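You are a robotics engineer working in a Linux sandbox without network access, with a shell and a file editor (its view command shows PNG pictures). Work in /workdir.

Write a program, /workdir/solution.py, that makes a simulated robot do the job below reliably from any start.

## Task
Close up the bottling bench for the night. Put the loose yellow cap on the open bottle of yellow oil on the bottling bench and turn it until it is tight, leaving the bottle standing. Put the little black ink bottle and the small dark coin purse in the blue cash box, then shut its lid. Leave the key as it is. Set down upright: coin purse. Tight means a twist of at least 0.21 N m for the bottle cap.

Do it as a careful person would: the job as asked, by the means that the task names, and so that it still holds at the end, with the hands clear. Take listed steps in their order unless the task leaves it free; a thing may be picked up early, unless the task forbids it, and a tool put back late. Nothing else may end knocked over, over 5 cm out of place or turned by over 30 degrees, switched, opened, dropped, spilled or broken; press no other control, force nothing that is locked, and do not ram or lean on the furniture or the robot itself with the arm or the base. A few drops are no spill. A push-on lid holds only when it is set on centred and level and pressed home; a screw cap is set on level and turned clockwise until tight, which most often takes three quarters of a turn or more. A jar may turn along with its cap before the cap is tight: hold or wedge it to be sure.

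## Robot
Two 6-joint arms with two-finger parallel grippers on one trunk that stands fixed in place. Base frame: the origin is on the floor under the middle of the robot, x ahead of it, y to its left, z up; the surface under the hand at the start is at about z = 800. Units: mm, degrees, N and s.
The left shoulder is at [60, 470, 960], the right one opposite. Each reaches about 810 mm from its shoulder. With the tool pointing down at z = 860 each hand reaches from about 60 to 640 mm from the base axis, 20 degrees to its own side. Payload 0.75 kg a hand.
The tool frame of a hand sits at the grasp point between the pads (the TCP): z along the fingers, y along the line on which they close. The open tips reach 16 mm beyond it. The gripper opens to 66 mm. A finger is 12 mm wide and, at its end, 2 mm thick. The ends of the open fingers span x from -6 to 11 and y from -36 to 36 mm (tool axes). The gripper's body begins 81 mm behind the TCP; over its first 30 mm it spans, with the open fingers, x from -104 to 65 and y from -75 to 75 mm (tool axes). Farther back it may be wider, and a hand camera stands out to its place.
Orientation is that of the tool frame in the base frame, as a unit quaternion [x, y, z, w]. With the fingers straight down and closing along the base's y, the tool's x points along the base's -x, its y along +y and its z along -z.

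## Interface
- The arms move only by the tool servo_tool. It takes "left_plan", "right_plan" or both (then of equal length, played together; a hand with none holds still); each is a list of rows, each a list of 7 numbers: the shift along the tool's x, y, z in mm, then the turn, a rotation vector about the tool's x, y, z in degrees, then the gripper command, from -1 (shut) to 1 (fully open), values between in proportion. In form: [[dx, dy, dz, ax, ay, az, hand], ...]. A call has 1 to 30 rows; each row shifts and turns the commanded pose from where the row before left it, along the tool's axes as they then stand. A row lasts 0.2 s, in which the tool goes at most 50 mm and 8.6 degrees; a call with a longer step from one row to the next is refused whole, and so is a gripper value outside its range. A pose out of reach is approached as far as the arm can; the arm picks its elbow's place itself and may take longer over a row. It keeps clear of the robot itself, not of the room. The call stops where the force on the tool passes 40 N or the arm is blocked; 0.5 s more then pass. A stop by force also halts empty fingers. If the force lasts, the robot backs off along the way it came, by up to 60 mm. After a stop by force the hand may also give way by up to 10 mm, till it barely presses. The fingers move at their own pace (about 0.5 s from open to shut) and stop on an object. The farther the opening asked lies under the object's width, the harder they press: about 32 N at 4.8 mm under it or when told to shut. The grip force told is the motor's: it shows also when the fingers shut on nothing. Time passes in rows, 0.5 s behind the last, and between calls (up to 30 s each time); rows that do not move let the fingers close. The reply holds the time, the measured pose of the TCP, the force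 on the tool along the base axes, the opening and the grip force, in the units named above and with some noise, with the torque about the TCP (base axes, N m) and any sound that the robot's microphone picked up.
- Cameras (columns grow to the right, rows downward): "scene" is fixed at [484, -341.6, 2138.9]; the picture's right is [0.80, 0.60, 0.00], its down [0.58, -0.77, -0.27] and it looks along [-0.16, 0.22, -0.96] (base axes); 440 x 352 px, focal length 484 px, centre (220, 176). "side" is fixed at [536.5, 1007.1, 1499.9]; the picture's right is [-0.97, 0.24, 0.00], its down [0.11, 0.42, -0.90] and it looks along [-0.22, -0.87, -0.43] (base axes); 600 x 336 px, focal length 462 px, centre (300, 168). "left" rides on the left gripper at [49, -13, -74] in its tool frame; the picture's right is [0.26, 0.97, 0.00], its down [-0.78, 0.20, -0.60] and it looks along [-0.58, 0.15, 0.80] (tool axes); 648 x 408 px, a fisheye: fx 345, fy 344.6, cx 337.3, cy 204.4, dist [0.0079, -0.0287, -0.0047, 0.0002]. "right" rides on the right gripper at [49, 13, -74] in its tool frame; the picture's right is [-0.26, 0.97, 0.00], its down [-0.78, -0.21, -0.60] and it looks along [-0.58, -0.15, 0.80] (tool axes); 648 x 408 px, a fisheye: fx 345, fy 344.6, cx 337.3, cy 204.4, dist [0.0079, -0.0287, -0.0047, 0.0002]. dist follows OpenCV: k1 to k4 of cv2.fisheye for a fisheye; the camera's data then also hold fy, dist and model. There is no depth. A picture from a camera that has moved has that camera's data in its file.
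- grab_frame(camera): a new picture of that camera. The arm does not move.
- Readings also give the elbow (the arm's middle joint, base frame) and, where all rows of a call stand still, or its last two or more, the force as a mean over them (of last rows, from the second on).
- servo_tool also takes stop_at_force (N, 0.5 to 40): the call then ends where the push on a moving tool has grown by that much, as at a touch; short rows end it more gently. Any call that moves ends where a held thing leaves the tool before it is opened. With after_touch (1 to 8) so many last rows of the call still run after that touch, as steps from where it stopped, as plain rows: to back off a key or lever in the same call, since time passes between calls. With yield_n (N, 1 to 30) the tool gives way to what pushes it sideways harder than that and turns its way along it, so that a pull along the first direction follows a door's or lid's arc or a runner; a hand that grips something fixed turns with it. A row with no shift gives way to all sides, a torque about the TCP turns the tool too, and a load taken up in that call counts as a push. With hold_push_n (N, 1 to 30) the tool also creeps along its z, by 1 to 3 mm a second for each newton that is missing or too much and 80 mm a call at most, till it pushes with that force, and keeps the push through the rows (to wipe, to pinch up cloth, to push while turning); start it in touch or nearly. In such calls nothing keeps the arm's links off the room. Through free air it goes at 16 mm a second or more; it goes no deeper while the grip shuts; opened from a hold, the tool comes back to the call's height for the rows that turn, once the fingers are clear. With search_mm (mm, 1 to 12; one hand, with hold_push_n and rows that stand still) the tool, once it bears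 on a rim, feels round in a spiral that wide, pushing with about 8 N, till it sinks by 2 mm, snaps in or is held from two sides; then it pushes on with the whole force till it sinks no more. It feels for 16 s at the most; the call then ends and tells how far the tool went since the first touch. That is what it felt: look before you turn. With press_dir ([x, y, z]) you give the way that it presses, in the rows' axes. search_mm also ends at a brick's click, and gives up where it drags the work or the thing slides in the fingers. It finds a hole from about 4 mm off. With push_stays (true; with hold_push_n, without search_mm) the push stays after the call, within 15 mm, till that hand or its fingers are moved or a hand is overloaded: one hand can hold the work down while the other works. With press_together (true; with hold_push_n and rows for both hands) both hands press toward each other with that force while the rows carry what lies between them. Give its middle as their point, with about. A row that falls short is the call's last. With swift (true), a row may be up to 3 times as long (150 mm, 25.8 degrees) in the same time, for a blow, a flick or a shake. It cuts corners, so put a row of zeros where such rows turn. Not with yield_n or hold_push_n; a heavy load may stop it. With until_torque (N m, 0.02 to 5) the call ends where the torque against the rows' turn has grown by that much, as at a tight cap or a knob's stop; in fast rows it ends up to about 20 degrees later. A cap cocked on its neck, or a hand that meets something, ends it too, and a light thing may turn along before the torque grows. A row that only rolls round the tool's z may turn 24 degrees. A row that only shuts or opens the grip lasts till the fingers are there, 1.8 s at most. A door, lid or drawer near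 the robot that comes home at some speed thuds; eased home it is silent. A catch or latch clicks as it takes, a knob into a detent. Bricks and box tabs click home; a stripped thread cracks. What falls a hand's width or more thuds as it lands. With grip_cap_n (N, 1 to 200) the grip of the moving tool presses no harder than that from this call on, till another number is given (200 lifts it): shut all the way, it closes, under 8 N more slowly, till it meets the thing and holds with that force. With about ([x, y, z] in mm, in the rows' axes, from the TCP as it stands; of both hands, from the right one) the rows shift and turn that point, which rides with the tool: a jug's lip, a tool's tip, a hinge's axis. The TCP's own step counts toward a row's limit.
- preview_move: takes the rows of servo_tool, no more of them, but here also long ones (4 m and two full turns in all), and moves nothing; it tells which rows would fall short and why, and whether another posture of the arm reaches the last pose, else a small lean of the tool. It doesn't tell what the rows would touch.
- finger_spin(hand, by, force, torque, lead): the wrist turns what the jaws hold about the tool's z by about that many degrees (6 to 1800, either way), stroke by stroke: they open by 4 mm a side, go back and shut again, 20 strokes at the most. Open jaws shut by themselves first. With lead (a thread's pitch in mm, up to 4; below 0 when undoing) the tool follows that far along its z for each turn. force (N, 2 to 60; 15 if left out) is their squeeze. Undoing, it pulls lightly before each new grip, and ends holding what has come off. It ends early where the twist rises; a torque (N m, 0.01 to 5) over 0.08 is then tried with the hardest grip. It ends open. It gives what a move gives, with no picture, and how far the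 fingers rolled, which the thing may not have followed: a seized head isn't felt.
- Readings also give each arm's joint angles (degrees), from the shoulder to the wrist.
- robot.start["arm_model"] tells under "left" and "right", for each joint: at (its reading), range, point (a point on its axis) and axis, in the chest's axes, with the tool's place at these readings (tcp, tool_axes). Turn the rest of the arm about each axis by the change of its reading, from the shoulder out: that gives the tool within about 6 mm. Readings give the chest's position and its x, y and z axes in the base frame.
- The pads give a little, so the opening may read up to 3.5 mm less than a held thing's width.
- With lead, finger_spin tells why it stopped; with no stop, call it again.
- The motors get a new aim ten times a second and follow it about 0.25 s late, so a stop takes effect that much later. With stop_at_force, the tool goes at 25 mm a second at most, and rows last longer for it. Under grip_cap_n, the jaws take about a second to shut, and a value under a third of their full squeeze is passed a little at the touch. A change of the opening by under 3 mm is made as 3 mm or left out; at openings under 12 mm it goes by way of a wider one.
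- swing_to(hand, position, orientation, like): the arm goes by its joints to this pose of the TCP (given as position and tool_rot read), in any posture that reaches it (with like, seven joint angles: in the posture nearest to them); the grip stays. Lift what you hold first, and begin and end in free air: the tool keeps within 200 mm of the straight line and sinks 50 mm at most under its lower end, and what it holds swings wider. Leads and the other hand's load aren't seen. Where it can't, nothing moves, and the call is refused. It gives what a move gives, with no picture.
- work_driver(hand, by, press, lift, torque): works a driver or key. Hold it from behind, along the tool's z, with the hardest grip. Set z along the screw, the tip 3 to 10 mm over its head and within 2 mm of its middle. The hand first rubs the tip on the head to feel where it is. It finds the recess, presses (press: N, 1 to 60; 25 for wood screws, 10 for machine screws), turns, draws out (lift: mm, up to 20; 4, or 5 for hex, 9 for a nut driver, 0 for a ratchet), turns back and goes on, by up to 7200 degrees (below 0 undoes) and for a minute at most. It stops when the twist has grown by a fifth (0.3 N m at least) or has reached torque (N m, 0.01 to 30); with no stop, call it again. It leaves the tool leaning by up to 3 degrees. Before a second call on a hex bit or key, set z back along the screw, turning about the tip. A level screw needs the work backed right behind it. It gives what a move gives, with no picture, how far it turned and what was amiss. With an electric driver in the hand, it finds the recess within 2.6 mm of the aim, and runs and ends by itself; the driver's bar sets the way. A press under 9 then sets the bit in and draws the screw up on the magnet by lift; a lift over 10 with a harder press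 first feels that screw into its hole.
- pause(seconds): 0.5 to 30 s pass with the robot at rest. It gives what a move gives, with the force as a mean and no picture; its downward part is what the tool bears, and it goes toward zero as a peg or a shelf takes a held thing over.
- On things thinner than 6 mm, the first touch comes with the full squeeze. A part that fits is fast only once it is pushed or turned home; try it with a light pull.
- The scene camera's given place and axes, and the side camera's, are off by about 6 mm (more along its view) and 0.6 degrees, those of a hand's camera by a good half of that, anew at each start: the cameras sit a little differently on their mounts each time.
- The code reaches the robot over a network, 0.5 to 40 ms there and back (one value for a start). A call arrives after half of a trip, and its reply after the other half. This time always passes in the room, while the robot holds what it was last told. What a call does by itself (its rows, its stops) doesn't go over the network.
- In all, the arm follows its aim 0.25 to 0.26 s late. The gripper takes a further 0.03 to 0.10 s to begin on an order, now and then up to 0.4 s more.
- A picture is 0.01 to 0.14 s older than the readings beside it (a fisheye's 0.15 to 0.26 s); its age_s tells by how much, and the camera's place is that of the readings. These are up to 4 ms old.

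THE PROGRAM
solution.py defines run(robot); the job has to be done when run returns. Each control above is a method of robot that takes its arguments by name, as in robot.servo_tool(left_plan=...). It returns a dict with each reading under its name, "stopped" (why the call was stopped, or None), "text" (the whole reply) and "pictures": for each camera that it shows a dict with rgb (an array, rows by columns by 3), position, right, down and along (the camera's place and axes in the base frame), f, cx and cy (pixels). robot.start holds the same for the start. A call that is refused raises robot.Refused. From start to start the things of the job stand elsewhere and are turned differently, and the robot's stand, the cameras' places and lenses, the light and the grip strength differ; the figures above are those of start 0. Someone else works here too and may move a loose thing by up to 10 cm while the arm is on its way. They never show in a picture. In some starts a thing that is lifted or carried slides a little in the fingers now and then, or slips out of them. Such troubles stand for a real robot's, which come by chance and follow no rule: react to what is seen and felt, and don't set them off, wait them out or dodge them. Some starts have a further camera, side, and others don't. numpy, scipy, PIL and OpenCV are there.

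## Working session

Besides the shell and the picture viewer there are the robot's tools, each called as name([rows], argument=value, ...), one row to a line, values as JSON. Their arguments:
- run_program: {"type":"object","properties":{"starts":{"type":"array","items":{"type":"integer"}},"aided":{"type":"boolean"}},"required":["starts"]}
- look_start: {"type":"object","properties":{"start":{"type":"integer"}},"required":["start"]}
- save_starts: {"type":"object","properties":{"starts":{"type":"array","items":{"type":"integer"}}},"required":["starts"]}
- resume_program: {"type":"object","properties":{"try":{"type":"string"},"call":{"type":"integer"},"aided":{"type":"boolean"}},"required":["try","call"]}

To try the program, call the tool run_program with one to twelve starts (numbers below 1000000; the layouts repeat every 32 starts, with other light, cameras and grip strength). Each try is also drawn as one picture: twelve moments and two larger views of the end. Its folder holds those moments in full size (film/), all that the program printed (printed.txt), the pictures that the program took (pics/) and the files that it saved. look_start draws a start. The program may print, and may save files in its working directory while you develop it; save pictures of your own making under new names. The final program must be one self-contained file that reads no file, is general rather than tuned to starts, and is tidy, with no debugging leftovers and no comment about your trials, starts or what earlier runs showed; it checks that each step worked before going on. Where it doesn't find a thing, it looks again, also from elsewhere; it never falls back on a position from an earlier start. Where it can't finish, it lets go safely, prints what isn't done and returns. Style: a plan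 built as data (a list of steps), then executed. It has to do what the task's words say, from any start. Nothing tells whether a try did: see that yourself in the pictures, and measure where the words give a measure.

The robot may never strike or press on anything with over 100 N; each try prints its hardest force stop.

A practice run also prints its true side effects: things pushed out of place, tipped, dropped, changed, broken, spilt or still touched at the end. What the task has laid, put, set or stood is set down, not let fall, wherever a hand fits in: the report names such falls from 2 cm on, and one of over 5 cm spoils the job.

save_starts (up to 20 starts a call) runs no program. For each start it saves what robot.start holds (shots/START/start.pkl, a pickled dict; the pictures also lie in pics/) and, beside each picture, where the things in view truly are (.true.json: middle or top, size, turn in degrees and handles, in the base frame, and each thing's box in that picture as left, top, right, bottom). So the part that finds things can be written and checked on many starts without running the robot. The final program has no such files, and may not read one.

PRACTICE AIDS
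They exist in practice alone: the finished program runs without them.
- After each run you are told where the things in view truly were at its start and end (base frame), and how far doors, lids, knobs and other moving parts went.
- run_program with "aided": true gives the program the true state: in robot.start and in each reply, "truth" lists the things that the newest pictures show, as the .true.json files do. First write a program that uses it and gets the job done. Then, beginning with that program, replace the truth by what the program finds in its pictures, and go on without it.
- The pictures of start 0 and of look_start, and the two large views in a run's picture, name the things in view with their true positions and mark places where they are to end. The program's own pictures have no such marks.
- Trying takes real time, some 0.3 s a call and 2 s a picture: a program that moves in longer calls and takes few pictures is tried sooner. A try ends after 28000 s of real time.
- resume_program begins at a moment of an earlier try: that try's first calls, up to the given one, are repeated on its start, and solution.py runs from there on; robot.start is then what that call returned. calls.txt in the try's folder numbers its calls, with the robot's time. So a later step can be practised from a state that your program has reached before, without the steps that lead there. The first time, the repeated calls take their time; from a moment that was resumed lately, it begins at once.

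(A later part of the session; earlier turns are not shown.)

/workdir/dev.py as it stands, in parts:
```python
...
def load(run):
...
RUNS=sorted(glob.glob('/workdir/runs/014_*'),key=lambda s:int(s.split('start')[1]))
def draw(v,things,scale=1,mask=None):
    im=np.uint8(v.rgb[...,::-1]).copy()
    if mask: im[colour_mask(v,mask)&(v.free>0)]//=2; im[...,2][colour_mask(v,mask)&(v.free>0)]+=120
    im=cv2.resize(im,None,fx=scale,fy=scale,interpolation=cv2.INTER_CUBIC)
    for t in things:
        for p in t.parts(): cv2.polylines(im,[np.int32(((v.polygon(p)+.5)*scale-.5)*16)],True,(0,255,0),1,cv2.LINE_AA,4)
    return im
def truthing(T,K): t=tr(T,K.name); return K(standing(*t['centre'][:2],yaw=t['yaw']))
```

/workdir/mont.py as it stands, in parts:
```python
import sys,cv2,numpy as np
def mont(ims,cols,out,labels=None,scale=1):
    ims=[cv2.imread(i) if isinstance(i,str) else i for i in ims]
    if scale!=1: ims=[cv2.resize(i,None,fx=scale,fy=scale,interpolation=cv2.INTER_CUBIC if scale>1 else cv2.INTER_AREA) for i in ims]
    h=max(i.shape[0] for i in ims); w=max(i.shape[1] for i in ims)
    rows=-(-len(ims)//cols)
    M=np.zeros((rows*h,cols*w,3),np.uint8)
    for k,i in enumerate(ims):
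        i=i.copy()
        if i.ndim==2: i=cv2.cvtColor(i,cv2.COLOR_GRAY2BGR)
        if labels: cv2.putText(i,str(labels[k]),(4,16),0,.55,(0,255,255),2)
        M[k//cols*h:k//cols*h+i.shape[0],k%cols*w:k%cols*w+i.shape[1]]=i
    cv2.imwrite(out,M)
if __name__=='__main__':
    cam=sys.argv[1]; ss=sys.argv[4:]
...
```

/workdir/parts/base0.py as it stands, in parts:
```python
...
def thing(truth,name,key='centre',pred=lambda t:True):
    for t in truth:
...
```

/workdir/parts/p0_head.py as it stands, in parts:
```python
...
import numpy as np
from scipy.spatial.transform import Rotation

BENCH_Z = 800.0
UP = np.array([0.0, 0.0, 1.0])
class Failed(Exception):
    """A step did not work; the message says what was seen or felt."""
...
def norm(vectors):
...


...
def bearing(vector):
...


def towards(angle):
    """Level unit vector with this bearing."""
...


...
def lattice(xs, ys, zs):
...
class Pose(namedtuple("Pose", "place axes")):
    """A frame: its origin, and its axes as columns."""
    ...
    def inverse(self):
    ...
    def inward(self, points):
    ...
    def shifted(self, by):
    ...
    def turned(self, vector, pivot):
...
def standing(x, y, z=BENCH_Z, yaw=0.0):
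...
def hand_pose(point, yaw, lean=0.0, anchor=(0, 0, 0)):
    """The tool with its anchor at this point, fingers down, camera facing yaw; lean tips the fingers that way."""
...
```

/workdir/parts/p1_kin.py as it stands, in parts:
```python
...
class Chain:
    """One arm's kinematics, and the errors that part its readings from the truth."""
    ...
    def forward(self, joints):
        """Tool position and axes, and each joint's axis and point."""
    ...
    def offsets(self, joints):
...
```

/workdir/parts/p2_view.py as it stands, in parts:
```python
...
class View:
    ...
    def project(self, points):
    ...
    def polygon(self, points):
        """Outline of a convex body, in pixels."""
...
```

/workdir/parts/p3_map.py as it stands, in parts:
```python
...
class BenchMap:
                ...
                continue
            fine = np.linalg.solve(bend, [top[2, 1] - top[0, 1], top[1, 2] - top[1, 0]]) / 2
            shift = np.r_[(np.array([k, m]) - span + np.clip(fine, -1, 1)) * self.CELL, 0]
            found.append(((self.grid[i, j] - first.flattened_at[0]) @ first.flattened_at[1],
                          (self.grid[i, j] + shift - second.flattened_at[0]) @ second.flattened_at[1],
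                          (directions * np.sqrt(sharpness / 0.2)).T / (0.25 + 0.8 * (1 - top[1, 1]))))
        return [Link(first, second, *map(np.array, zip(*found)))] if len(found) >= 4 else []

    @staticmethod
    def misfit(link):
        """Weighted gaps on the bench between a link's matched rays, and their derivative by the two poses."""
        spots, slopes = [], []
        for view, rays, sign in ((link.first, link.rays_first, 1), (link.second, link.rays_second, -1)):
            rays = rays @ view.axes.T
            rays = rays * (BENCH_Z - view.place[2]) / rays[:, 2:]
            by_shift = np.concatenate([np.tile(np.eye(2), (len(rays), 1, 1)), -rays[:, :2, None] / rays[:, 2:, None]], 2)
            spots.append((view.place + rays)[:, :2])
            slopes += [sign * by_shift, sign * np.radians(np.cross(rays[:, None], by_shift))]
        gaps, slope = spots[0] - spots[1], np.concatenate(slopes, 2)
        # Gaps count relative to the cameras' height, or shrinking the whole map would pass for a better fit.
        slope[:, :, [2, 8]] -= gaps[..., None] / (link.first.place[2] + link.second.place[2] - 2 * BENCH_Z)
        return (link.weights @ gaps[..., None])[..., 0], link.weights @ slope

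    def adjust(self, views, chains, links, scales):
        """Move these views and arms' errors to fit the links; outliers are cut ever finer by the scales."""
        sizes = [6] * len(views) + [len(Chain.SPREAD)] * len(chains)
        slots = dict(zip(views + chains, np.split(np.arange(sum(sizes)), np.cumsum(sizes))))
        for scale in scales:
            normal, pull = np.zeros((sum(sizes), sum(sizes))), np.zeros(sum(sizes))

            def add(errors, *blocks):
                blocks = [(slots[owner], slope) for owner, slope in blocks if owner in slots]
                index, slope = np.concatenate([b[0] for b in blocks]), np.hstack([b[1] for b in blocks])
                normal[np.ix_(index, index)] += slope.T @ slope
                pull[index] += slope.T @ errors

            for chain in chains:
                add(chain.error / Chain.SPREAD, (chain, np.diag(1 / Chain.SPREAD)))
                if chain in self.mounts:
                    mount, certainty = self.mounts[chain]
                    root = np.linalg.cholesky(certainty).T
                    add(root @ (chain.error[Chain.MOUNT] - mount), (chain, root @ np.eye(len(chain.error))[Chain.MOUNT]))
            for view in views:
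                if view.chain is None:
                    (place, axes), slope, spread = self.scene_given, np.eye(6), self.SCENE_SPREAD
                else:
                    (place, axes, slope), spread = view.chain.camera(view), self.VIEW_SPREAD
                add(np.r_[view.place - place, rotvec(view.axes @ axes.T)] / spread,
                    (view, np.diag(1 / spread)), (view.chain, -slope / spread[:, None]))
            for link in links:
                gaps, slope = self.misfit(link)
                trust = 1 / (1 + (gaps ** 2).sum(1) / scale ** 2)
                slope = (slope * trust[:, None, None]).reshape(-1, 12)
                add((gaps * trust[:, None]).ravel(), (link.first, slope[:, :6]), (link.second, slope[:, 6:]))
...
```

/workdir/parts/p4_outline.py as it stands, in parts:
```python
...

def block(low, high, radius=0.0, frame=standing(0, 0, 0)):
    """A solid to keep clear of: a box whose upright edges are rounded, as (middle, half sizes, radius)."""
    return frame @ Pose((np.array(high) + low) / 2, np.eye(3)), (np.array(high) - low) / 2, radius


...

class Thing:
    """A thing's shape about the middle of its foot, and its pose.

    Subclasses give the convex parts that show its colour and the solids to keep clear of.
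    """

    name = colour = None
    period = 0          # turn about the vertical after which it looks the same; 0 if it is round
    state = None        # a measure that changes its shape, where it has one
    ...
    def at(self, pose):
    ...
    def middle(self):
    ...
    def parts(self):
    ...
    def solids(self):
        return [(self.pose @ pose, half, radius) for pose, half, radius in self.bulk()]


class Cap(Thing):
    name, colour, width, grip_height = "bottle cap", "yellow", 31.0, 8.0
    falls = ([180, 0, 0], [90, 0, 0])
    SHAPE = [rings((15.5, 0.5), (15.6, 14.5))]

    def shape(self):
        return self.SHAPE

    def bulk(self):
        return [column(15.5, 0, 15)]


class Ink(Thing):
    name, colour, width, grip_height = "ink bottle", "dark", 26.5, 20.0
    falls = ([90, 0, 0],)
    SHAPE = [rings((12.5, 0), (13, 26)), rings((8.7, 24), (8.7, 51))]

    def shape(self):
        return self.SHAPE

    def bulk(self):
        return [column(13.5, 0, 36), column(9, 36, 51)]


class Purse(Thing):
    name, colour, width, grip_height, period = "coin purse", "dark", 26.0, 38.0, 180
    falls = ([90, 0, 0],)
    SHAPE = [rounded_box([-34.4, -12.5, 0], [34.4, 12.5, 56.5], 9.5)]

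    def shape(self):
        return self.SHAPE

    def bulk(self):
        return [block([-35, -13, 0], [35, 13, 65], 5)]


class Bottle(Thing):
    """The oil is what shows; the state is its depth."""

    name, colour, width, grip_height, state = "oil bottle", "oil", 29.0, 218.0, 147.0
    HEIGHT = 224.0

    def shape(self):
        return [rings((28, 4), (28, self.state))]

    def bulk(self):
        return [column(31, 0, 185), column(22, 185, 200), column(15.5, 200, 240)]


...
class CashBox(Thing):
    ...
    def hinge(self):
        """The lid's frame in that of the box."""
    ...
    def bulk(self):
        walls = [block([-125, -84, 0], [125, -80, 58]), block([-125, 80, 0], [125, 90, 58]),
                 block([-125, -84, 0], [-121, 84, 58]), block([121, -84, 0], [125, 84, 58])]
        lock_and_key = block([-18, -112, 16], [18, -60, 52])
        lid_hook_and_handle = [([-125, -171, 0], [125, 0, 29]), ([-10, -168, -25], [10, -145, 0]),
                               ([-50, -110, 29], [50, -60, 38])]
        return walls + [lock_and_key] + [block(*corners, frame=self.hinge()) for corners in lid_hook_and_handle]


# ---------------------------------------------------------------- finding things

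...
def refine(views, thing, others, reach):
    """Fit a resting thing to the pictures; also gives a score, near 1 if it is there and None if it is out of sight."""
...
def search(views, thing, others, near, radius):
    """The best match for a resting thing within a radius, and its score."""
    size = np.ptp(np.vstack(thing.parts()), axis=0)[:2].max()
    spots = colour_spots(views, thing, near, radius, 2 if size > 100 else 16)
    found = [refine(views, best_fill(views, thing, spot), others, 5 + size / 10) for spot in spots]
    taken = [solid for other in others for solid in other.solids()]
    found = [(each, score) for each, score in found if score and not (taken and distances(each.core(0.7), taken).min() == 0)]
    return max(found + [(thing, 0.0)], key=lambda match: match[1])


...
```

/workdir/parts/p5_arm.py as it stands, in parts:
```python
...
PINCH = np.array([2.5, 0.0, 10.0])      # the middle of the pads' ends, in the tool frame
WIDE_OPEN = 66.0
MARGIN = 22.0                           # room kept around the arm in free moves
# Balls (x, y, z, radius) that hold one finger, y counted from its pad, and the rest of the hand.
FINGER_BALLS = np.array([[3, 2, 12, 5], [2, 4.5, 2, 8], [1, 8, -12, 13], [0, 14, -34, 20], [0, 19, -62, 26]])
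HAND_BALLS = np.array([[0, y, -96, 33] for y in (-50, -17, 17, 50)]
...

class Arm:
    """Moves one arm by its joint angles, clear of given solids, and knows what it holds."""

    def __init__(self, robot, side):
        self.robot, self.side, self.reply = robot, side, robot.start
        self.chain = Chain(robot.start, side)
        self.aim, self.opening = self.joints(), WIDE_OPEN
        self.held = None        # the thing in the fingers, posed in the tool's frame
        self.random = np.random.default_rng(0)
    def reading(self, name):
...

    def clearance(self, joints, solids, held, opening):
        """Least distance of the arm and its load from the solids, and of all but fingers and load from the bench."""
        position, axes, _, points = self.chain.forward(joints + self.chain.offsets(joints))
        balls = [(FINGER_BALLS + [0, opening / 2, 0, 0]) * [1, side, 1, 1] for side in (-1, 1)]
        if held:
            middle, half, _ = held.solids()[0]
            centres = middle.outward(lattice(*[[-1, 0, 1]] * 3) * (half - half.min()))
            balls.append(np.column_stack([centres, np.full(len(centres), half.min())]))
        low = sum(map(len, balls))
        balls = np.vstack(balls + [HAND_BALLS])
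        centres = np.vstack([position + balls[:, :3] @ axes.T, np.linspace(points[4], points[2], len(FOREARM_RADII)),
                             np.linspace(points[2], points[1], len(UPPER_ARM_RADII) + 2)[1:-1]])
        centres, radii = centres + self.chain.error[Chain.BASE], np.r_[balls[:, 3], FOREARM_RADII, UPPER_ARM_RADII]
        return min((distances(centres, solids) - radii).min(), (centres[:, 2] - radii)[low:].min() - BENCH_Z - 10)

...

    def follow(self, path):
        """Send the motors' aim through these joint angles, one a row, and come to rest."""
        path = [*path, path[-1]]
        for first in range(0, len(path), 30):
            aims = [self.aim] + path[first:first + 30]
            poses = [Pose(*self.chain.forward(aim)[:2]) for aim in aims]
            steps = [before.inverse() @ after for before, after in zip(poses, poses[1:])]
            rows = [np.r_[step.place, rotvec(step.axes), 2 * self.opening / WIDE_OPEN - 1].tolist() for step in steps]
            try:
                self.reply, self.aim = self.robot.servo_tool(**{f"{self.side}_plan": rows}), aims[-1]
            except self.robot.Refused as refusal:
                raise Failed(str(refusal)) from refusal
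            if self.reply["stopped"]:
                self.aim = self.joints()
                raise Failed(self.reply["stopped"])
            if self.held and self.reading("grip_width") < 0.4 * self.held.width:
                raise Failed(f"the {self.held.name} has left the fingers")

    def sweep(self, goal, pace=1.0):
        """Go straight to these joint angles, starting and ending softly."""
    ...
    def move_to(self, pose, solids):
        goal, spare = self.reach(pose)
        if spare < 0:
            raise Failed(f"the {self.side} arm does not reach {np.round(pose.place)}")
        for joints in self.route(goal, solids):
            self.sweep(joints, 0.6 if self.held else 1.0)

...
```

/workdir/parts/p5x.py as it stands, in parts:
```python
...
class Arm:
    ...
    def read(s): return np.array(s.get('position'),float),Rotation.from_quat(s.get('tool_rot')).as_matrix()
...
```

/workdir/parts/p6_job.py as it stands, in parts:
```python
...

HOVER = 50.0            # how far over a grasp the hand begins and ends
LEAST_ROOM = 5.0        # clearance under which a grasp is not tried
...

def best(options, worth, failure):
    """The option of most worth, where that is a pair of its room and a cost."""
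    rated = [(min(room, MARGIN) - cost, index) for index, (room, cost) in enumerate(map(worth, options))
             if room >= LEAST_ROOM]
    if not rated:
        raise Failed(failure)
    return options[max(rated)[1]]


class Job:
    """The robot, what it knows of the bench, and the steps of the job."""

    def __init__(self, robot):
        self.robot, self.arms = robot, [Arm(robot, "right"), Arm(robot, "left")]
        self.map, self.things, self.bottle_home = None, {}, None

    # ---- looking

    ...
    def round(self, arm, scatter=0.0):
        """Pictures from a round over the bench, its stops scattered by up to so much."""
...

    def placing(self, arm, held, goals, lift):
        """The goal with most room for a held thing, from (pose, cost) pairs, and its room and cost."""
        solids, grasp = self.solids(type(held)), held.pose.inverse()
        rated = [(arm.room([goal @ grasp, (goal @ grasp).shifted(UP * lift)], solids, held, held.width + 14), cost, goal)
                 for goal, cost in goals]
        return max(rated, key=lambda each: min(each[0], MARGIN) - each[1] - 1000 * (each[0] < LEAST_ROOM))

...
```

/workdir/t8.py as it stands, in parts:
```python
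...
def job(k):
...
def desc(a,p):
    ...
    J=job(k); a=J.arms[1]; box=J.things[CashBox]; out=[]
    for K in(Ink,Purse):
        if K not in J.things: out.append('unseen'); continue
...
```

View /workdir/v/a.png

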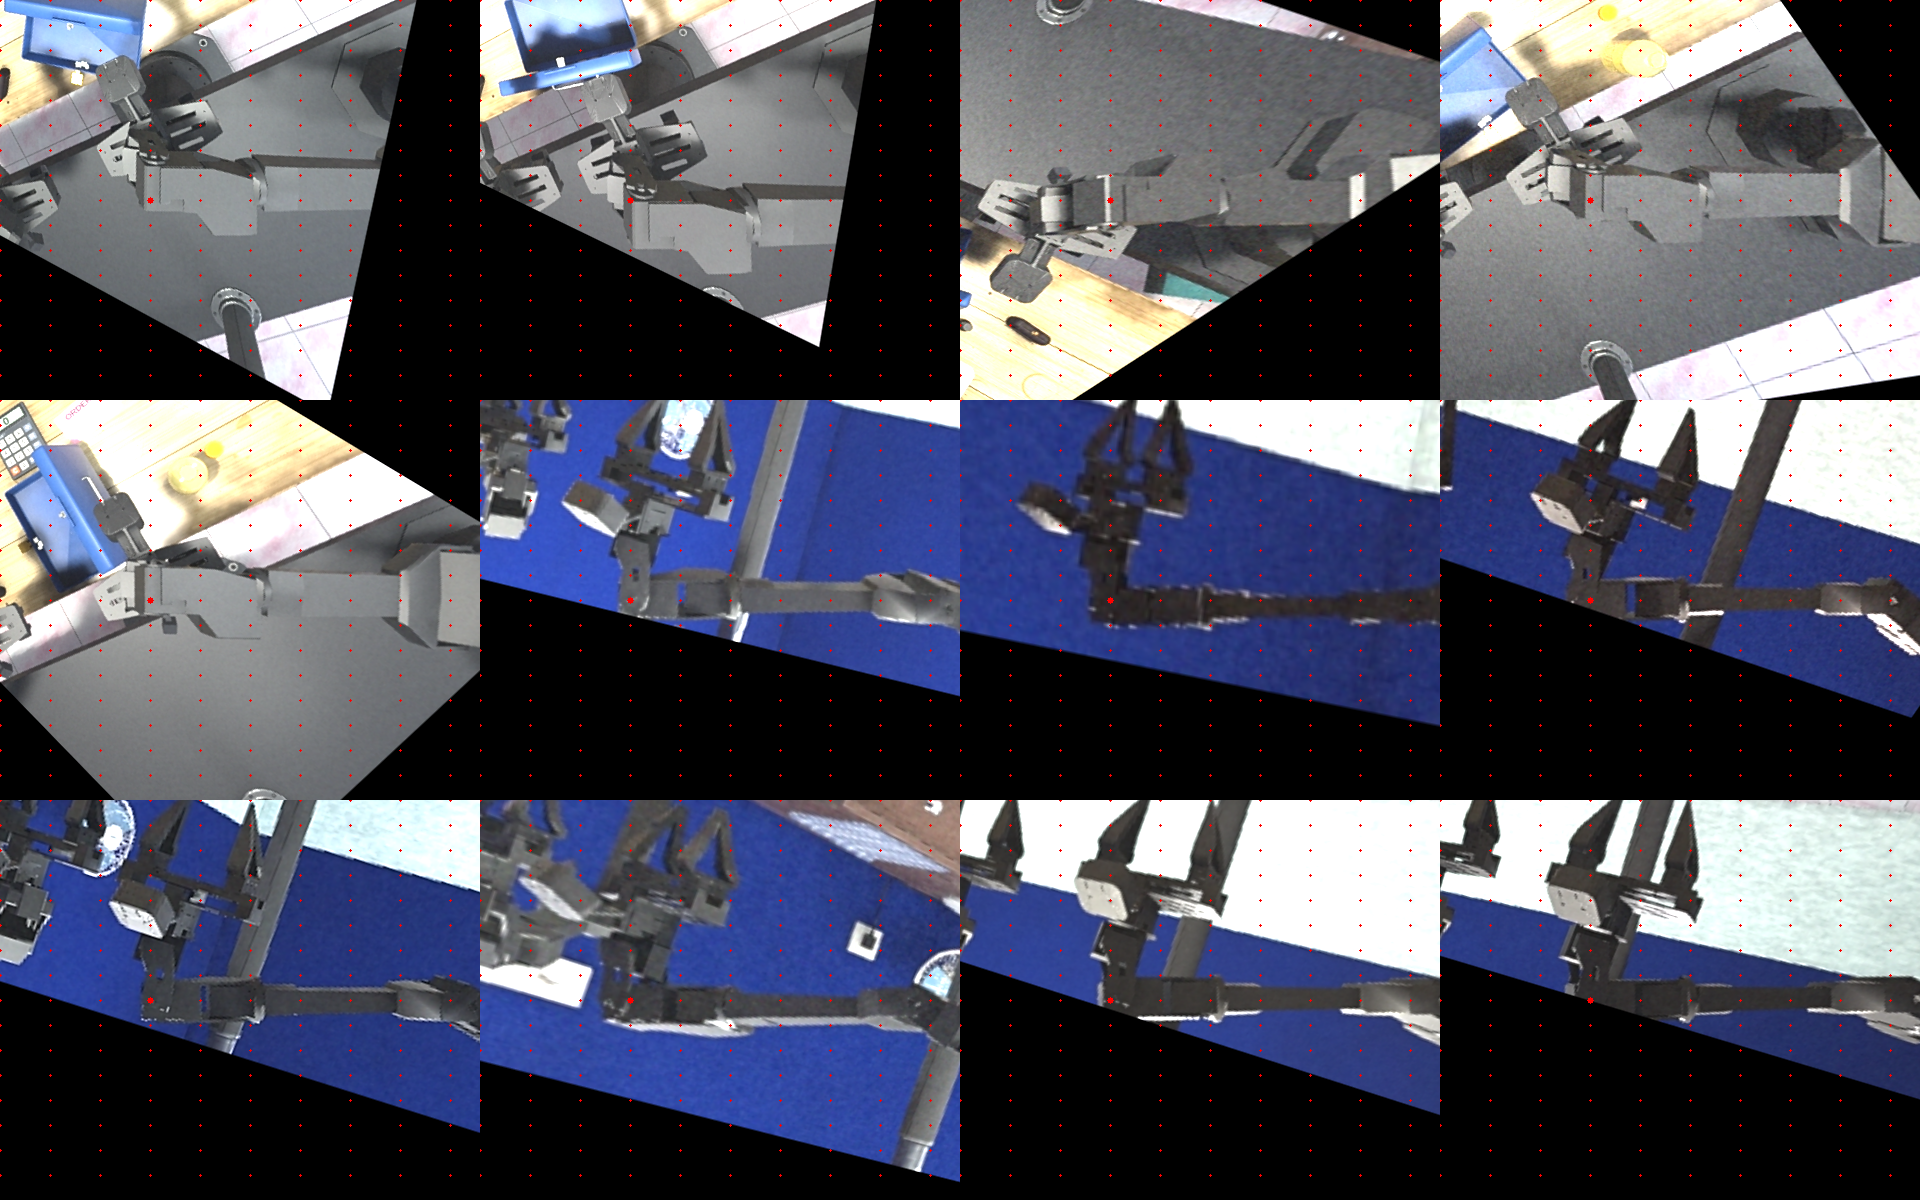

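```bash
cd /workdir && python3 - <<'E'
s=open('parts/p0_head.py').read()
s=s.replace("from scipy.spatial","from scipy.optimize import differential_evolution\nfrom scipy.spatial")
open('parts/p0_head.py','w').write(s)
s=open('parts/p4_outline.py').read()
a=s.index("def block("); b=s.index("class Thing")
s=s[:a]+'''def block(low, high, radius=0.0):
    """A solid to keep clear of, a box with its upright edges rounded: rows of middle, axes, half sizes and radius."""
    return np.vstack([(np.array(high) + low) / 2, np.eye(3), (np.array(high) - low) / 2, [radius, radius, 0]])


def column(radius, low, high):
    return block([-radius, -radius, low], [radius, radius, high], radius)


def posed(solids, pose):
    solids = np.array(solids)
    solids[:, 0], solids[:, 1:4] = pose.outward(solids[:, 0]), pose.axes @ solids[:, 1:4]
    return list(solids)


def distances(points, solids):
    """Distance of each point from the nearest solid; negative inside."""
    solids = np.asarray(solids)
    beyond = abs((points - solids[:, :1]) @ solids[:, 1:4]) - solids[:, 4:5] + solids[:, 5:]

    def joined(first, second):
        return np.hypot(np.maximum(first, 0), np.maximum(second, 0)) + np.minimum(np.maximum(first, second), 0)

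    return joined(joined(beyond[..., 0], beyond[..., 1]) - solids[:, 5:, 0], beyond[..., 2]).min(0)


'''+s[b:]
s=s.replace("[(self.pose @ pose, half, radius) for pose, half, radius in self.bulk()]","posed(self.bulk(), self.pose)")
s=s.replace("""[([-125, -171, 0], [125, 0, 29]), ([-10, -168, -25], [10, -145, 0]),
                               ([-50, -110, 29], [50, -60, 38])]""","""[block([-125, -171, 0], [125, 0, 29]), block([-10, -168, -25], [10, -145, 0]),
                               block([-50, -110, 29], [50, -60, 38])]""")
s=s.replace("[block(*corners, frame=self.hinge()) for corners in lid_hook_and_handle]","posed(lid_hook_and_handle, self.hinge())")
s=s.replace(".min() == 0)",".min() < 0)")
s=s.replace('grip_height = "bottle cap", "yellow", 31.0, 8.0','grip_heights = "bottle cap", "yellow", 31.0, (8.5, 8.5)')
s=s.replace('grip_height = "ink bottle", "dark", 26.5, 20.0','grip_heights = "ink bottle", "dark", 26.5, (19, 23)')
s=s.replace('grip_height, period = "coin purse", "dark", 26.0, 38.0','grip_heights, period = "coin purse", "dark", 26.0, (34, 44)')
s=s.replace('grip_height, state = "oil bottle", "oil", 29.0, 218.0, 147.0','grip_heights, state = "oil bottle", "oil", 29.0, (218, 218), 153.0')
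open('parts/p4_outline.py','w').write(s)

s=open('parts/p5_arm.py').read()
a=s.index("FINGER_BALLS ="); b=s.index("class Arm")
s=s[:a]+'''FINGER_BALLS = np.array([[3, 2, 12, 5.5], [2, 5, 2, 8.5], [-5, 9, -13, 10], [6, 9, -13, 10], [-10, 14, -33, 13],
                         [9, 14, -33, 13], [-10, 19, -58, 19], [10, 19, -58, 19]])
HAND_BALLS = np.array([[x, y, -96, 22] for x in (-14, 14) for y in (-60, -30, 0, 30, 60)]
                      + [[-85, 0, -110, 35], [-50, 0, -122, 25], [47, 0, -88, 28], [0, 0, -128, 38], [0, 0, -165, 33]])
# Balls on the forearm: share of the way from wrist to elbow, shift along the wrist's axis, radius.
FOREARM_BALLS = np.array([[share, 0, 30] for share in np.arange(0, 0.85, 0.08)] + [[0.27, 22, 30], [0.92, 0, 45]])


'''+s[b:]
a=s.index("    def clearance"); b=s.index("    def follow")
s=s[:a]+'''    def balls(self, joints, held, opening):
        """Centres and radii of balls that hold the arm and its load at these true joint angles; the hand's come first."""
        position, axes, joint_axes, points = self.chain.forward(joints)
        balls = [HAND_BALLS] + [(FINGER_BALLS + [0, opening / 2, 0, 0]) * [1, side, 1, 1] for side in (-1, 1)]
        if held:
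            middle, *_, half, _ = held.bulk()[0]
            centres = held.pose.outward(middle + CUBE * (half - half.min()))
            balls.append(np.column_stack([centres, np.full(len(centres), half.min())]))
        balls = np.vstack(balls)
        centres = np.vstack([position + balls[:, :3] @ axes.T, (points[1] + 2 * points[2]) / 3,
                             points[4] + FOREARM_BALLS[:, :2] @ [points[2] - points[4], joint_axes[4]]])
        return centres + self.chain.error[Chain.BASE], np.r_[balls[:, 3], 45, FOREARM_BALLS[:, 2]]

    def clearance(self, joints, solids, held, opening):
        """Least distance of the arm and its load from the solids, and of the hand's body from the bench."""
        centres, radii = self.balls(joints, held, opening)
        return min((distances(centres, solids) - radii).min(), (centres[:, 2] - radii)[:len(HAND_BALLS)].min() - BENCH_Z - 10)

    def reach(self, pose):
        """The true joint angles for a pose, and how far it lies within the arm's reach and limits."""
        joints, spare = self.chain.inverse(pose.place - self.chain.error[Chain.BASE], pose.axes)
        motors = joints - self.chain.error[Chain.OFFSET]
        slack = min(*(motors - self.chain.limits[:, 0]), *(self.chain.limits[:, 1] - motors), motors[2] - 20, motors[4] - 12)
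        return joints, min(2 * (spare - 4), 3 * (slack - 3))

    def room(self, pose, solids, held=None, opening=0.0):
        """The lesser of reach and clearance at a pose."""
        joints, spare = self.reach(pose)
        return min(spare, self.clearance(joints, solids, held, opening))

    def route(self, goal, solids):
        """True joint angles of up to two stops on a short, clear way to the goal's, and then those."""
        nodes, opening = [self.reach(self.tool())[0], goal], self.reading("grip_width")
        solids = np.array(solids + [block([200, -900, 0], [1000, 900, BENCH_Z + 15])])

        def tool(joints):
            return Pose(*self.chain.forward(joints)[:2])

        ends = [(tool(node).place, self.clearance(node, solids, self.held, opening)) for node in nodes]

        def is_clear(joints):
            place = tool(joints).place
            needed = min(MARGIN, *(room - 3 + 0.1 * norm(place - end) for end, room in ends))
            return self.clearance(joints, solids, self.held, opening) >= needed

        @functools.lru_cache(None)
        def length(edge):
            first, second = (tool(nodes[k]).outward([[0, 0, 30], [-110, 0, -110], [0, 0, -200]]) for k in edge)
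            return norm(first - second).mean() + 0.5 * abs(nodes[edge[0]] - nodes[edge[1]]).max() + 20

        @functools.lru_cache(None)
        def is_open(edge):
            return all(map(is_clear, self.random.permutation(np.linspace(*(nodes[k] for k in edge), int(length(edge) / 8)))))

        for batch in range(10):
            firsts = [k for k in range(2, len(nodes)) if is_open((0, k))]
            lasts = [k for k in range(2, len(nodes)) if is_open((k, 1))]
            ways = [(0, 1)] + [tuple(dict.fromkeys((0, first, last, 1))) for first in firsts for last in lasts]
            for edges in sorted((list(zip(way, way[1:])) for way in ways), key=lambda edges: sum(map(length, edges))):
                if all(map(is_open, edges)):
                    return [nodes[k] for _, k in edges]
            for _ in range(150):
                share, size = np.clip(self.random.uniform(-0.4, 1.4), 0, 1), self.random.uniform(0.1, 1 + 0.15 * batch)
                pose = tool(nodes[0] + share * (goal - nodes[0]))
                outward = towards(self.heading(pose.place) - 90) * self.random.uniform(-10, 60)
                pose = pose.turned(size * (outward + self.random.normal(0, 12, 3)), pose.place)
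                joints, spare = self.reach(pose.shifted(size * self.random.normal(150 * UP, 70)))
                if spare > 5 and tool(joints).place[0] > 230 and is_clear(joints):
                    nodes.append(joints)
        raise Failed(f"the {self.side} arm has no clear way")

'''+s[b:]
s=s.replace("self.sweep(joints, 0.6","self.sweep(joints - self.chain.offsets(joints), 0.6")
s=s.replace("WIDE_OPEN = 66.0\n","WIDE_OPEN = 66.0\nCUBE = lattice(*[[-1, 0, 1]] * 3)\n")
open('parts/p5_arm.py','w').write(s)

s=open('parts/p6_job.py').read()
a=s.index("def best("); b=s.index("class Job")
s=s[:a]+'''# Where a thing may be put: a function from values to its pose, their bounds, and one from its pose to rooms and a cost.
Target = namedtuple("Target", "pose bounds rate")


def optimise(rate, bounds, failure):
    """The values within bounds for which rate, which gives a list of rooms and a cost, is best."""
    def penalty(values):
        rooms, cost = rate(values)
        return (np.maximum(MARGIN - np.array(rooms), 0) ** 2).sum() / 15 + cost

    for seed in range(3):
        values = differential_evolution(penalty, bounds, "rand1bin", maxiter=12 * len(bounds), popsize=8, tol=0, atol=0.1,
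                                        mutation=(0.3, 0.8), seed=seed, polish=False).x
        if min(rate(values)[0]) >= LEAST_ROOM:
            return values
    raise Failed(failure)


'''+s[b:]
a=s.index("    def placing(")
s=s[:a]+'''    @staticmethod
    def rate_placing(arm, held, target, values, solids):
        goal = target.pose(*values)
        (rooms, cost), tool = target.rate(goal), goal @ held.pose.inverse()
        return rooms + [arm.room(tool.shifted(UP * lift), solids, held, held.width + 12) for lift in (0, HOVER)], cost

    def plan_placing(self, arm, target):
        """The best pose for the held thing within a target."""
        solids = np.array(self.solids())
        return target.pose(*optimise(lambda values: self.rate_placing(arm, arm.held, target, values, solids),
                                     target.bounds, f"no room to put the {arm.held.name} down"))

    def plan_grasp(self, arm, thing, target):
        """A tool pose in a thing's frame that leaves room both where it is and within a target, and its pose there."""
        solids, heading = np.array(self.solids(type(thing))), arm.heading(thing.middle())

        def tool(turn, lean, height):
            yaw = bearing(thing.pose.axes[:, 0]) + 180 * (turn > 0) if thing.period else heading + turn
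            return hand_pose(thing.pose.outward(UP * height), yaw, lean, PINCH)

        def rate(values):
            pose = tool(*values[:3])
            rooms, cost = self.rate_placing(arm, thing.at(pose.inverse() @ thing.pose), target, values[3:], solids)
            rooms += [arm.room(pose.shifted(UP * lift), solids, None, thing.width + 16) for lift in (0, HOVER)]
            return rooms, cost + 0.1 * abs(values[1]) + 0.1 * values[2]

        values = optimise(rate, [(-170, 170), (-45, 55), thing.grip_heights] + target.bounds, f"no room to take the {thing.name}")
        return thing.pose.inverse() @ tool(*values[:3]), target.pose(*values[3:])

    def in_box(self, thing, reserved=None):
        """The cash box's floor as a target, less some balls that are to stay free."""
        box = self.things[CashBox]

        def rate(pose):
            return [] if reserved is None else [(distances(reserved[0], thing.at(pose).solids()) - reserved[1]).min()], 0.0

        return Target(lambda x, y, yaw: box.pose @ standing(x, y, box.FLOOR, yaw), [(-105, 105), (-65, 50), (-200, 200)], rate)
'''
open('parts/p6_job.py','w').write(s)
s=open('t8.py').read()
a=s.index("    for K in(Ink,Purse):")
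s=s[:a]+'''    res=None
    for i,K in enumerate((Purse,Ink,Purse)):
        t0=time.process_time(); t=J.things[K]
        try:
            g,goal=J.plan_grasp(a,t,J.in_box(t,res)); h=t.at(g.inverse()); S=J.solids(K); res=None
            if i==0: res=a.balls(a.reach(goal@g)[0],h,40); continue
            out.append(f'{desc(a,t.pose@g)} pick {a.room(t.pose@g,S,None,t.width+16):.0f} place {a.room(goal@g,S,h,38):.0f} {a.room((goal@g).shifted(UP*50),S,h,38):.0f} {np.int32(np.round(box.pose.inward(goal.place)[:2]))} {np.int32(a.reach(goal@g)[0][3:])} {time.process_time()-t0:.0f}s'); J.things[K]=t.at(goal)
        except Failed as e: out.append('FAIL '+str(e))
    print(k,np.int32(box.pose.place[:2]),round(bearing(box.pose.axes[:,0])),' | '.join(out),flush=True)
'''
open('t8.py','w').write(s)
E
python3 t8.py '0,3,6,7,8,9,12,14' > o1.txt & python3 t8.py '16,19,20,21,22,24,30,31' > o2.txt; wait; cat o1.txt o2.txt
```

```text
Traceback (most recent call last):
Traceback (most recent call last):
TypeError: optimise.<locals>.penalty() takes 1 positional argument but 9 were given

The above exception was the direct cause of the following exception:

Traceback (most recent call last):
TypeError: optimise.<locals>.penalty() takes 1 positional argument but 9 were given

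The above exception was the direct cause of the following exception:

Traceback (most recent call last):
  File "/workdir/t8.py", line 23, in <module>
    g,goal=J.plan_grasp(a,t,J.in_box(t,res)); h=t.at(g.inverse()); S=J.solids(K); res=None
           ~~~~~~~~~~~~^^^^^^^^^^^^^^^^^^^^^
  File "/workdir/parts/p6_job.py", line 135, in plan_grasp
    values = optimise(rate, [(-170, 170), (-45, 55), thing.grip_heights] + target.bounds, f"no room to take the {thing.name}")
  File "/workdir/parts/p6_job.py", line 24, in optimise
    values = differential_evolution(penalty, bounds, "rand1bin", maxiter=12 * len(bounds), popsize=8, tol=0, atol=0.1,
             ~~~~~~~~~~~~~~~~~~~~~~^^^^^^^^^^^^^^^^^^^^^^^^^^^^^^^^^^^^^^^^^^^^^^^^^^^^^^^^^^^^^^^^^^^^^^^^^^^^^^^^^^^
RuntimeError: The map-like callable must be of the form f(func, iterable), returning a sequence of numbers the same length as 'iterable'
  File "/workdir/t8.py", line 23, in <module>
    g,goal=J.plan_grasp(a,t,J.in_box(t,res)); h=t.at(g.inverse()); S=J.solids(K); res=None
           ~~~~~~~~~~~~^^^^^^^^^^^^^^^^^^^^^
  File "/workdir/parts/p6_job.py", line 135, in plan_grasp
    values = optimise(rate, [(-170, 170), (-45, 55), thing.grip_heights] + target.bounds, f"no room to take the {thing.name}")
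  File "/workdir/parts/p6_job.py", line 24, in optimise
    values = differential_evolution(penalty, bounds, "rand1bin", maxiter=12 * len(bounds), popsize=8, tol=0, atol=0.1,
             ~~~~~~~~~~~~~~~~~~~~~~^^^^^^^^^^^^^^^^^^^^^^^^^^^^^^^^^^^^^^^^^^^^^^^^^^^^^^^^^^^^^^^^^^^^^^^^^^^^^^^^^^^
                                    mutation=(0.3, 0.8), seed=seed, polish=False).x
                                    ^^^^^^^^^^^^^^^^^^^^^^^^^^^^^^^^^^^^^^^^^^^^^
    return fun(*args, **kwargs)
    ret = solver.solve()
    self._calculate_population_energies(
    ~~~~~~~~~~~~~~~~~~~~~~~~~~~~~~~~~~~^
        self.population[self.feasible]))
        ^^^^^^^^^^^^^^^^^^^^^^^^^^^^^^^
    raise RuntimeError(
    ...<2 lines>...
    ) from e
RuntimeError: The map-like callable must be of the form f(func, iterable), returning a sequence of numbers the same length as 'iterable'
```

```bash
cd /workdir && sed -i 's/bounds, "rand1bin", maxiter/bounds, strategy="rand1bin", maxiter/' parts/p6_job.py; python3 t8.py '0,3,6,7,8,9,12,14' 2>&1 | tail -9 > o1.txt & python3 t8.py '16,19,20,21,22,24,30,31' 2>&1 | tail -9 > o2.txt; wait; cat o1.txt o2.txt
```

```text
0 [411  20] -90 lean 16 J[17 63 68] pick 40 place 21 21 [ 52 -13] [ -12   65 -130] 9s | lean 14 J[ 10  38 145] pick 12 place 23 23 [-61 -23] [ -15   59 -106] 8s
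3 [418 -45] -8 FAIL no room to take the ink bottle | FAIL no room to take the coin purse
6 [445 -43] -91 FAIL no room to take the coin purse | lean 7 J[ 6 79 81] pick 39 place 15 19 [-54 -26] [  -6   76 -114] 8s | FAIL no room to take the coin purse
7 [412 -23] 78 FAIL no room to take the ink bottle | FAIL no room to take the coin purse
8 [389  49] 10 FAIL no room to take the ink bottle | lean 9 J[   7   69 -135] pick 30 place 7 8 [ 76 -39] [ 0 73  1] 9s
9 [489  81] 81 FAIL no room to take the ink bottle | FAIL no room to take the coin purse
12 [420 -17] 85 FAIL no room to take the ink bottle | lean 46 J[  51   65 -127] pick 42 place 8 14 [-31 -11] [ 46  74 -88] 8s
14 [416  21] 172 lean 16 J[ -6  87 -22] pick 39 place 21 20 [-47 -13] [ 11  61 136] 8s | lean 11 J[ 14  41 111] pick 71 place 22 22 [ 61 -24] [ 11  59 114] 8s
16 [460 -30] -90 lean 22 J[24 57 94] pick 55 place 8 17 [ 23 -20] [ -13   61 -141] 18s | lean 15 J[ 11  42 140] pick 16 place 23 24 [-57 -23] [ -14   69 -113] 8s
19 [462 -15] -10 FAIL no room to take the ink bottle | FAIL no room to take the coin purse
20 [457  20] 87 FAIL no room to take the ink bottle | lean 47 J[  87   33 -123] pick 33 place 5 18 [-16 -13] [ 48  76 -94] 9s
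21 [381 -35] 81 FAIL no room to take the ink bottle | lean 33 J[-4 99 -7] pick 34 place 7 9 [-15 -11] [33 78 93] 9s
22 [356  18] 46 FAIL no room to take the ink bottle | lean 8 J[   4   67 -151] pick 18 place 10 11 [-76 -37] [  1  74 -12] 8s
24 [435 -12] 108 FAIL no room to take the ink bottle | lean 43 J[  35   84 -133] pick 44 place 8 12 [-41  -6] [ 43  59 -78] 9s
30 [369 -91] -12 FAIL no room to take the coin purse | FAIL no room to take the ink bottle | FAIL no room to take the coin purse
31 [421   8] 95 FAIL no room to take the ink bottle | lean 43 J[ 108   21 -133] pick 20 place 9 17 [-34 -15] [ 45  64 -88] 8s
```

```bash
cd /workdir && cat > t10.py <<'E'
from t8 import *
J=job(7); a=J.arms[1]; box=J.things[CashBox]; print(a.chain.axes,J.arms[0].chain.axes,a.chain.shoulder,a.chain.lengths,a.chain.pitches)
S=J.solids(Ink)
for x,y,yaw,lean in((85,-31,180,15),(75,-31,180,25),(75,-31,165,25)):
  for lift in(0,50):
    p=hand_pose(box.pose.outward([x,y,25+lift]),78+yaw,lean,PINCH); q,sp=a.reach(p); c,r=a.balls(q,None,38); d=distances(c,S)-r; i=np.argsort(d)[:4]; print(q,sp,i,d[i])
E
python3 t10.py
```

```text
[[ 0.  0. -1.]
 [ 0.  1.  0.]
 [ 0.  1. -0.]
 [ 0. -0. -1.]
 [ 0.  1. -0.]
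 [ 0.  0. -1.]] [[ 0.  0.  1.]
 [ 0.  1.  0.]
 [ 0.  1. -0.]
 [-0.  0.  1.]
 [ 0.  1. -0.]
 [-0.  0.  1.]] [ 60.19 470.09 959.8 ] (np.float64(305.84654877436157), np.float64(299.9854378679486), np.float64(199.71577665983747)) (np.float64(0.19577390259231747), np.float64(-8.716071808408787e-06))
[ 41.69  48.07  58.94  14.18  66.11 -65.37] 56.78513509918076 [28 27 20 26] [ 4.38  6.85  6.92 10.97]
[ 41.69  45.03  54.87  13.55  73.03 -63.54] 65.92290496386312 [ 0  5 10 23] [ 2.68  4.45 21.33 26.21]
[ 39.42  46.34  64.7   25.74  59.54 -74.02] 61.97014642794708 [28 27 22 30] [3.28 6.54 8.56 8.59]
[ 39.42  42.74  61.48  24.25  65.73 -70.77] 72.79073424339069 [ 0  5 23 24] [ 3.57  6.9  26.22 26.45]
[ 38.63  51.37  54.99  26.03  70.3  -86.62] 46.89240505975891 [28 20 27 22] [-1.68  1.7   6.    6.51]
[ 38.63  48.24  51.19  25.13  76.56 -83.49] 56.286083568424864 [ 0 10  5 24] [13.06 23.85 26.11 26.49]
```

```bash
cd /workdir && python3 - <<'E'
s=open('parts/p4_outline.py').read()
a=s.index("        walls = [block"); b=s.index("# ---------------------------------------------------------------- finding")
s=s[:a]+'''        def walls(front, back, height):
            return ([block([-125, y, 0], [125, y + 3, height]) for y in (front, back - 3)]
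                    + [block([x, front, 0], [x + 3, back, height]) for x in (-125, 122)])

        lock_and_key, top = block([-18, -112, 16], [18, -60, 52]), block([-125, -171, 24], [125, 0, 29])
        hook, handle = block([-10, -168, -25], [10, -145, 24]), block([-50, -110, 29], [50, -60, 38])
        return walls(-84, 84, 55) + [lock_and_key] + posed(walls(-171, 0, 29) + [top, hook, handle], self.hinge())


'''+s[b:]
s=s.replace("(19, 23)","(19, 25)").replace("(34, 44)","(34, 46)")
open('parts/p4_outline.py','w').write(s)
s=open('parts/p5_arm.py').read()
s=s.replace("[[x, y, -96, 22] for x in (-14, 14) for y in (-60, -30, 0, 30, 60)]","[[x, y, -96, 21] for x in (-14, 14) for y in (-58, -29, 0, 29, 58)]")
s=s.replace("joint_axes[4]]])","-np.sign(points[0, 1]) * joint_axes[4]]])").replace("shift along the wrist's axis","inward shift along the wrist's axis").replace("[0.27, 22, 30]","[0.27, 22, 28]")
open('parts/p5_arm.py','w').write(s)
E
sed -i 's/^HOVER = 50.0/HOVER = 45.0/' parts/p6_job.py; sed -i 's/UP\*50/UP*45/' t8.py
python3 t8.py '0,3,6,7,8,9,12,14' 2>&1 | tail -9 > o1.txt & python3 t8.py '16,19,20,21,22,24,30,31' 2>&1 | tail -9 > o2.txt; wait; cat o1.txt o2.txt
```

```text
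0 [411  20] -90 lean 13 J[15 56 84] pick 47 place 22 22 [ 57 -10] [ -10   71 -127] 10s | lean 12 J[  7  42 148] pick 14 place 22 21 [-64 -24] [ -12   61 -108] 9s
3 [418 -45] -8 lean 7 J[  5  61 -45] pick 36 place 7 11 [-98 -36] [-5 79 59] 10s | lean 35 J[-51  46 118] pick 45 place 12 14 [-34 -19] [-35  69  83] 9s
6 [445 -43] -91 FAIL no room to take the coin purse | lean 4 J[ 3 82 59] pick 34 place 19 21 [-59 -17] [  -2   77 -130] 9s | FAIL no room to take the coin purse
7 [412 -23] 78 FAIL no room to take the ink bottle | FAIL no room to take the coin purse
8 [389  49] 10 FAIL no room to take the ink bottle | lean 10 J[-10  52  60] pick 27 place 10 11 [ 64 -37] [-7 75 46] 8s
9 [489  81] 81 FAIL no room to take the ink bottle | lean 52 J[ 107   31 -138] pick 34 place 7 19 [-17 -12] [  52   81 -102] 28s
12 [420 -17] 85 lean 2 J[-1 68 81] pick 39 place 8 11 [ 99 -35] [  1  75 -50] 9s | lean 28 J[33 55 69] pick 56 place 18 21 [41 -6] [27 83 81] 8s
14 [416  21] 172 lean 15 J[ 5 86 20] pick 54 place 21 23 [-51 -13] [ 10  64 133] 9s | lean 6 J[  7  43 119] pick 71 place 22 21 [ 57 -24] [  5  62 123] 9s
16 [460 -30] -90 lean 35 J[34 80 64] pick 26 place 7 28 [15 -7] [ -34   60 -107] 10s | lean 12 J[  8  47 144] pick 17 place 22 22 [-68 -25] [ -11   72 -110] 7s
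19 [462 -15] -10 FAIL no room to take the ink bottle | lean 52 J[-107   30  135] pick 33 place 7 18 [ 19 -10] [-54  67  90] 10s
20 [457  20] 87 FAIL no room to take the ink bottle | FAIL no room to take the coin purse
21 [381 -35] 81 lean 20 J[-1 98 -4] pick 34 place 5 9 [64 23] [18 84 61] 9s | lean 13 J[-2 74 -8] pick 93 place 17 20 [ 58 -29] [13 83 87] 8s
22 [356  18] 46 FAIL no room to take the ink bottle | lean 7 J[   3   65 -150] pick 19 place 13 13 [-69 -33] [ 0 75  0] 8s
24 [435 -12] 108 lean 21 J[-13  89 -39] pick 29 place 17 9 [46 31] [20 83 71] 9s | lean 7 J[ -7  56 -97] pick 109 place 19 20 [ 69 -31] [ 6 76 99] 8s
30 [369 -91] -12 FAIL no room to take the coin purse | lean 27 J[-29  65 109] pick 38 place 9 17 [-59 -37] [-20  51  46] 9s | FAIL no room to take the coin purse
31 [421   8] 95 lean 24 J[ -8 102 -20] pick 24 place 13 12 [51 31] [20 86 58] 9s | lean 7 J[  3  43 156] pick 30 place 19 21 [ 70 -31] [ 6 77 85] 9s
```

```bash
cd /workdir && cat > t11.py <<'E'
from dev import *
ims=[]
for k,vs in((9,(6,)),(0,(11,)),(5,(10,11)),(4,(5,6))):
    T,V,ch=load(RUNS[k]); t=refine(V,truthing(T,CashBox),[],10)[0]
    for i in vs:
        v=V[i]; im=draw(v,[],2)
        for s in t.solids():
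            c=s[0]+(lattice(*[[-1,1]]*3)*s[4])@s[1:4].T
            cv2.polylines(im,[np.int32(((v.polygon(c)+.5)*2-.5)*16)],True,(0,255,0),1,cv2.LINE_AA,4)
        u=v.project(np.vstack(t.parts()))*2; ims.append(cv2.getRectSubPix(im,(600,600),tuple((u.min(0)+u.max(0))/2)))
mont(ims,3,'v/a.png')
E
python3 t11.py
```

```text
(no output)
```

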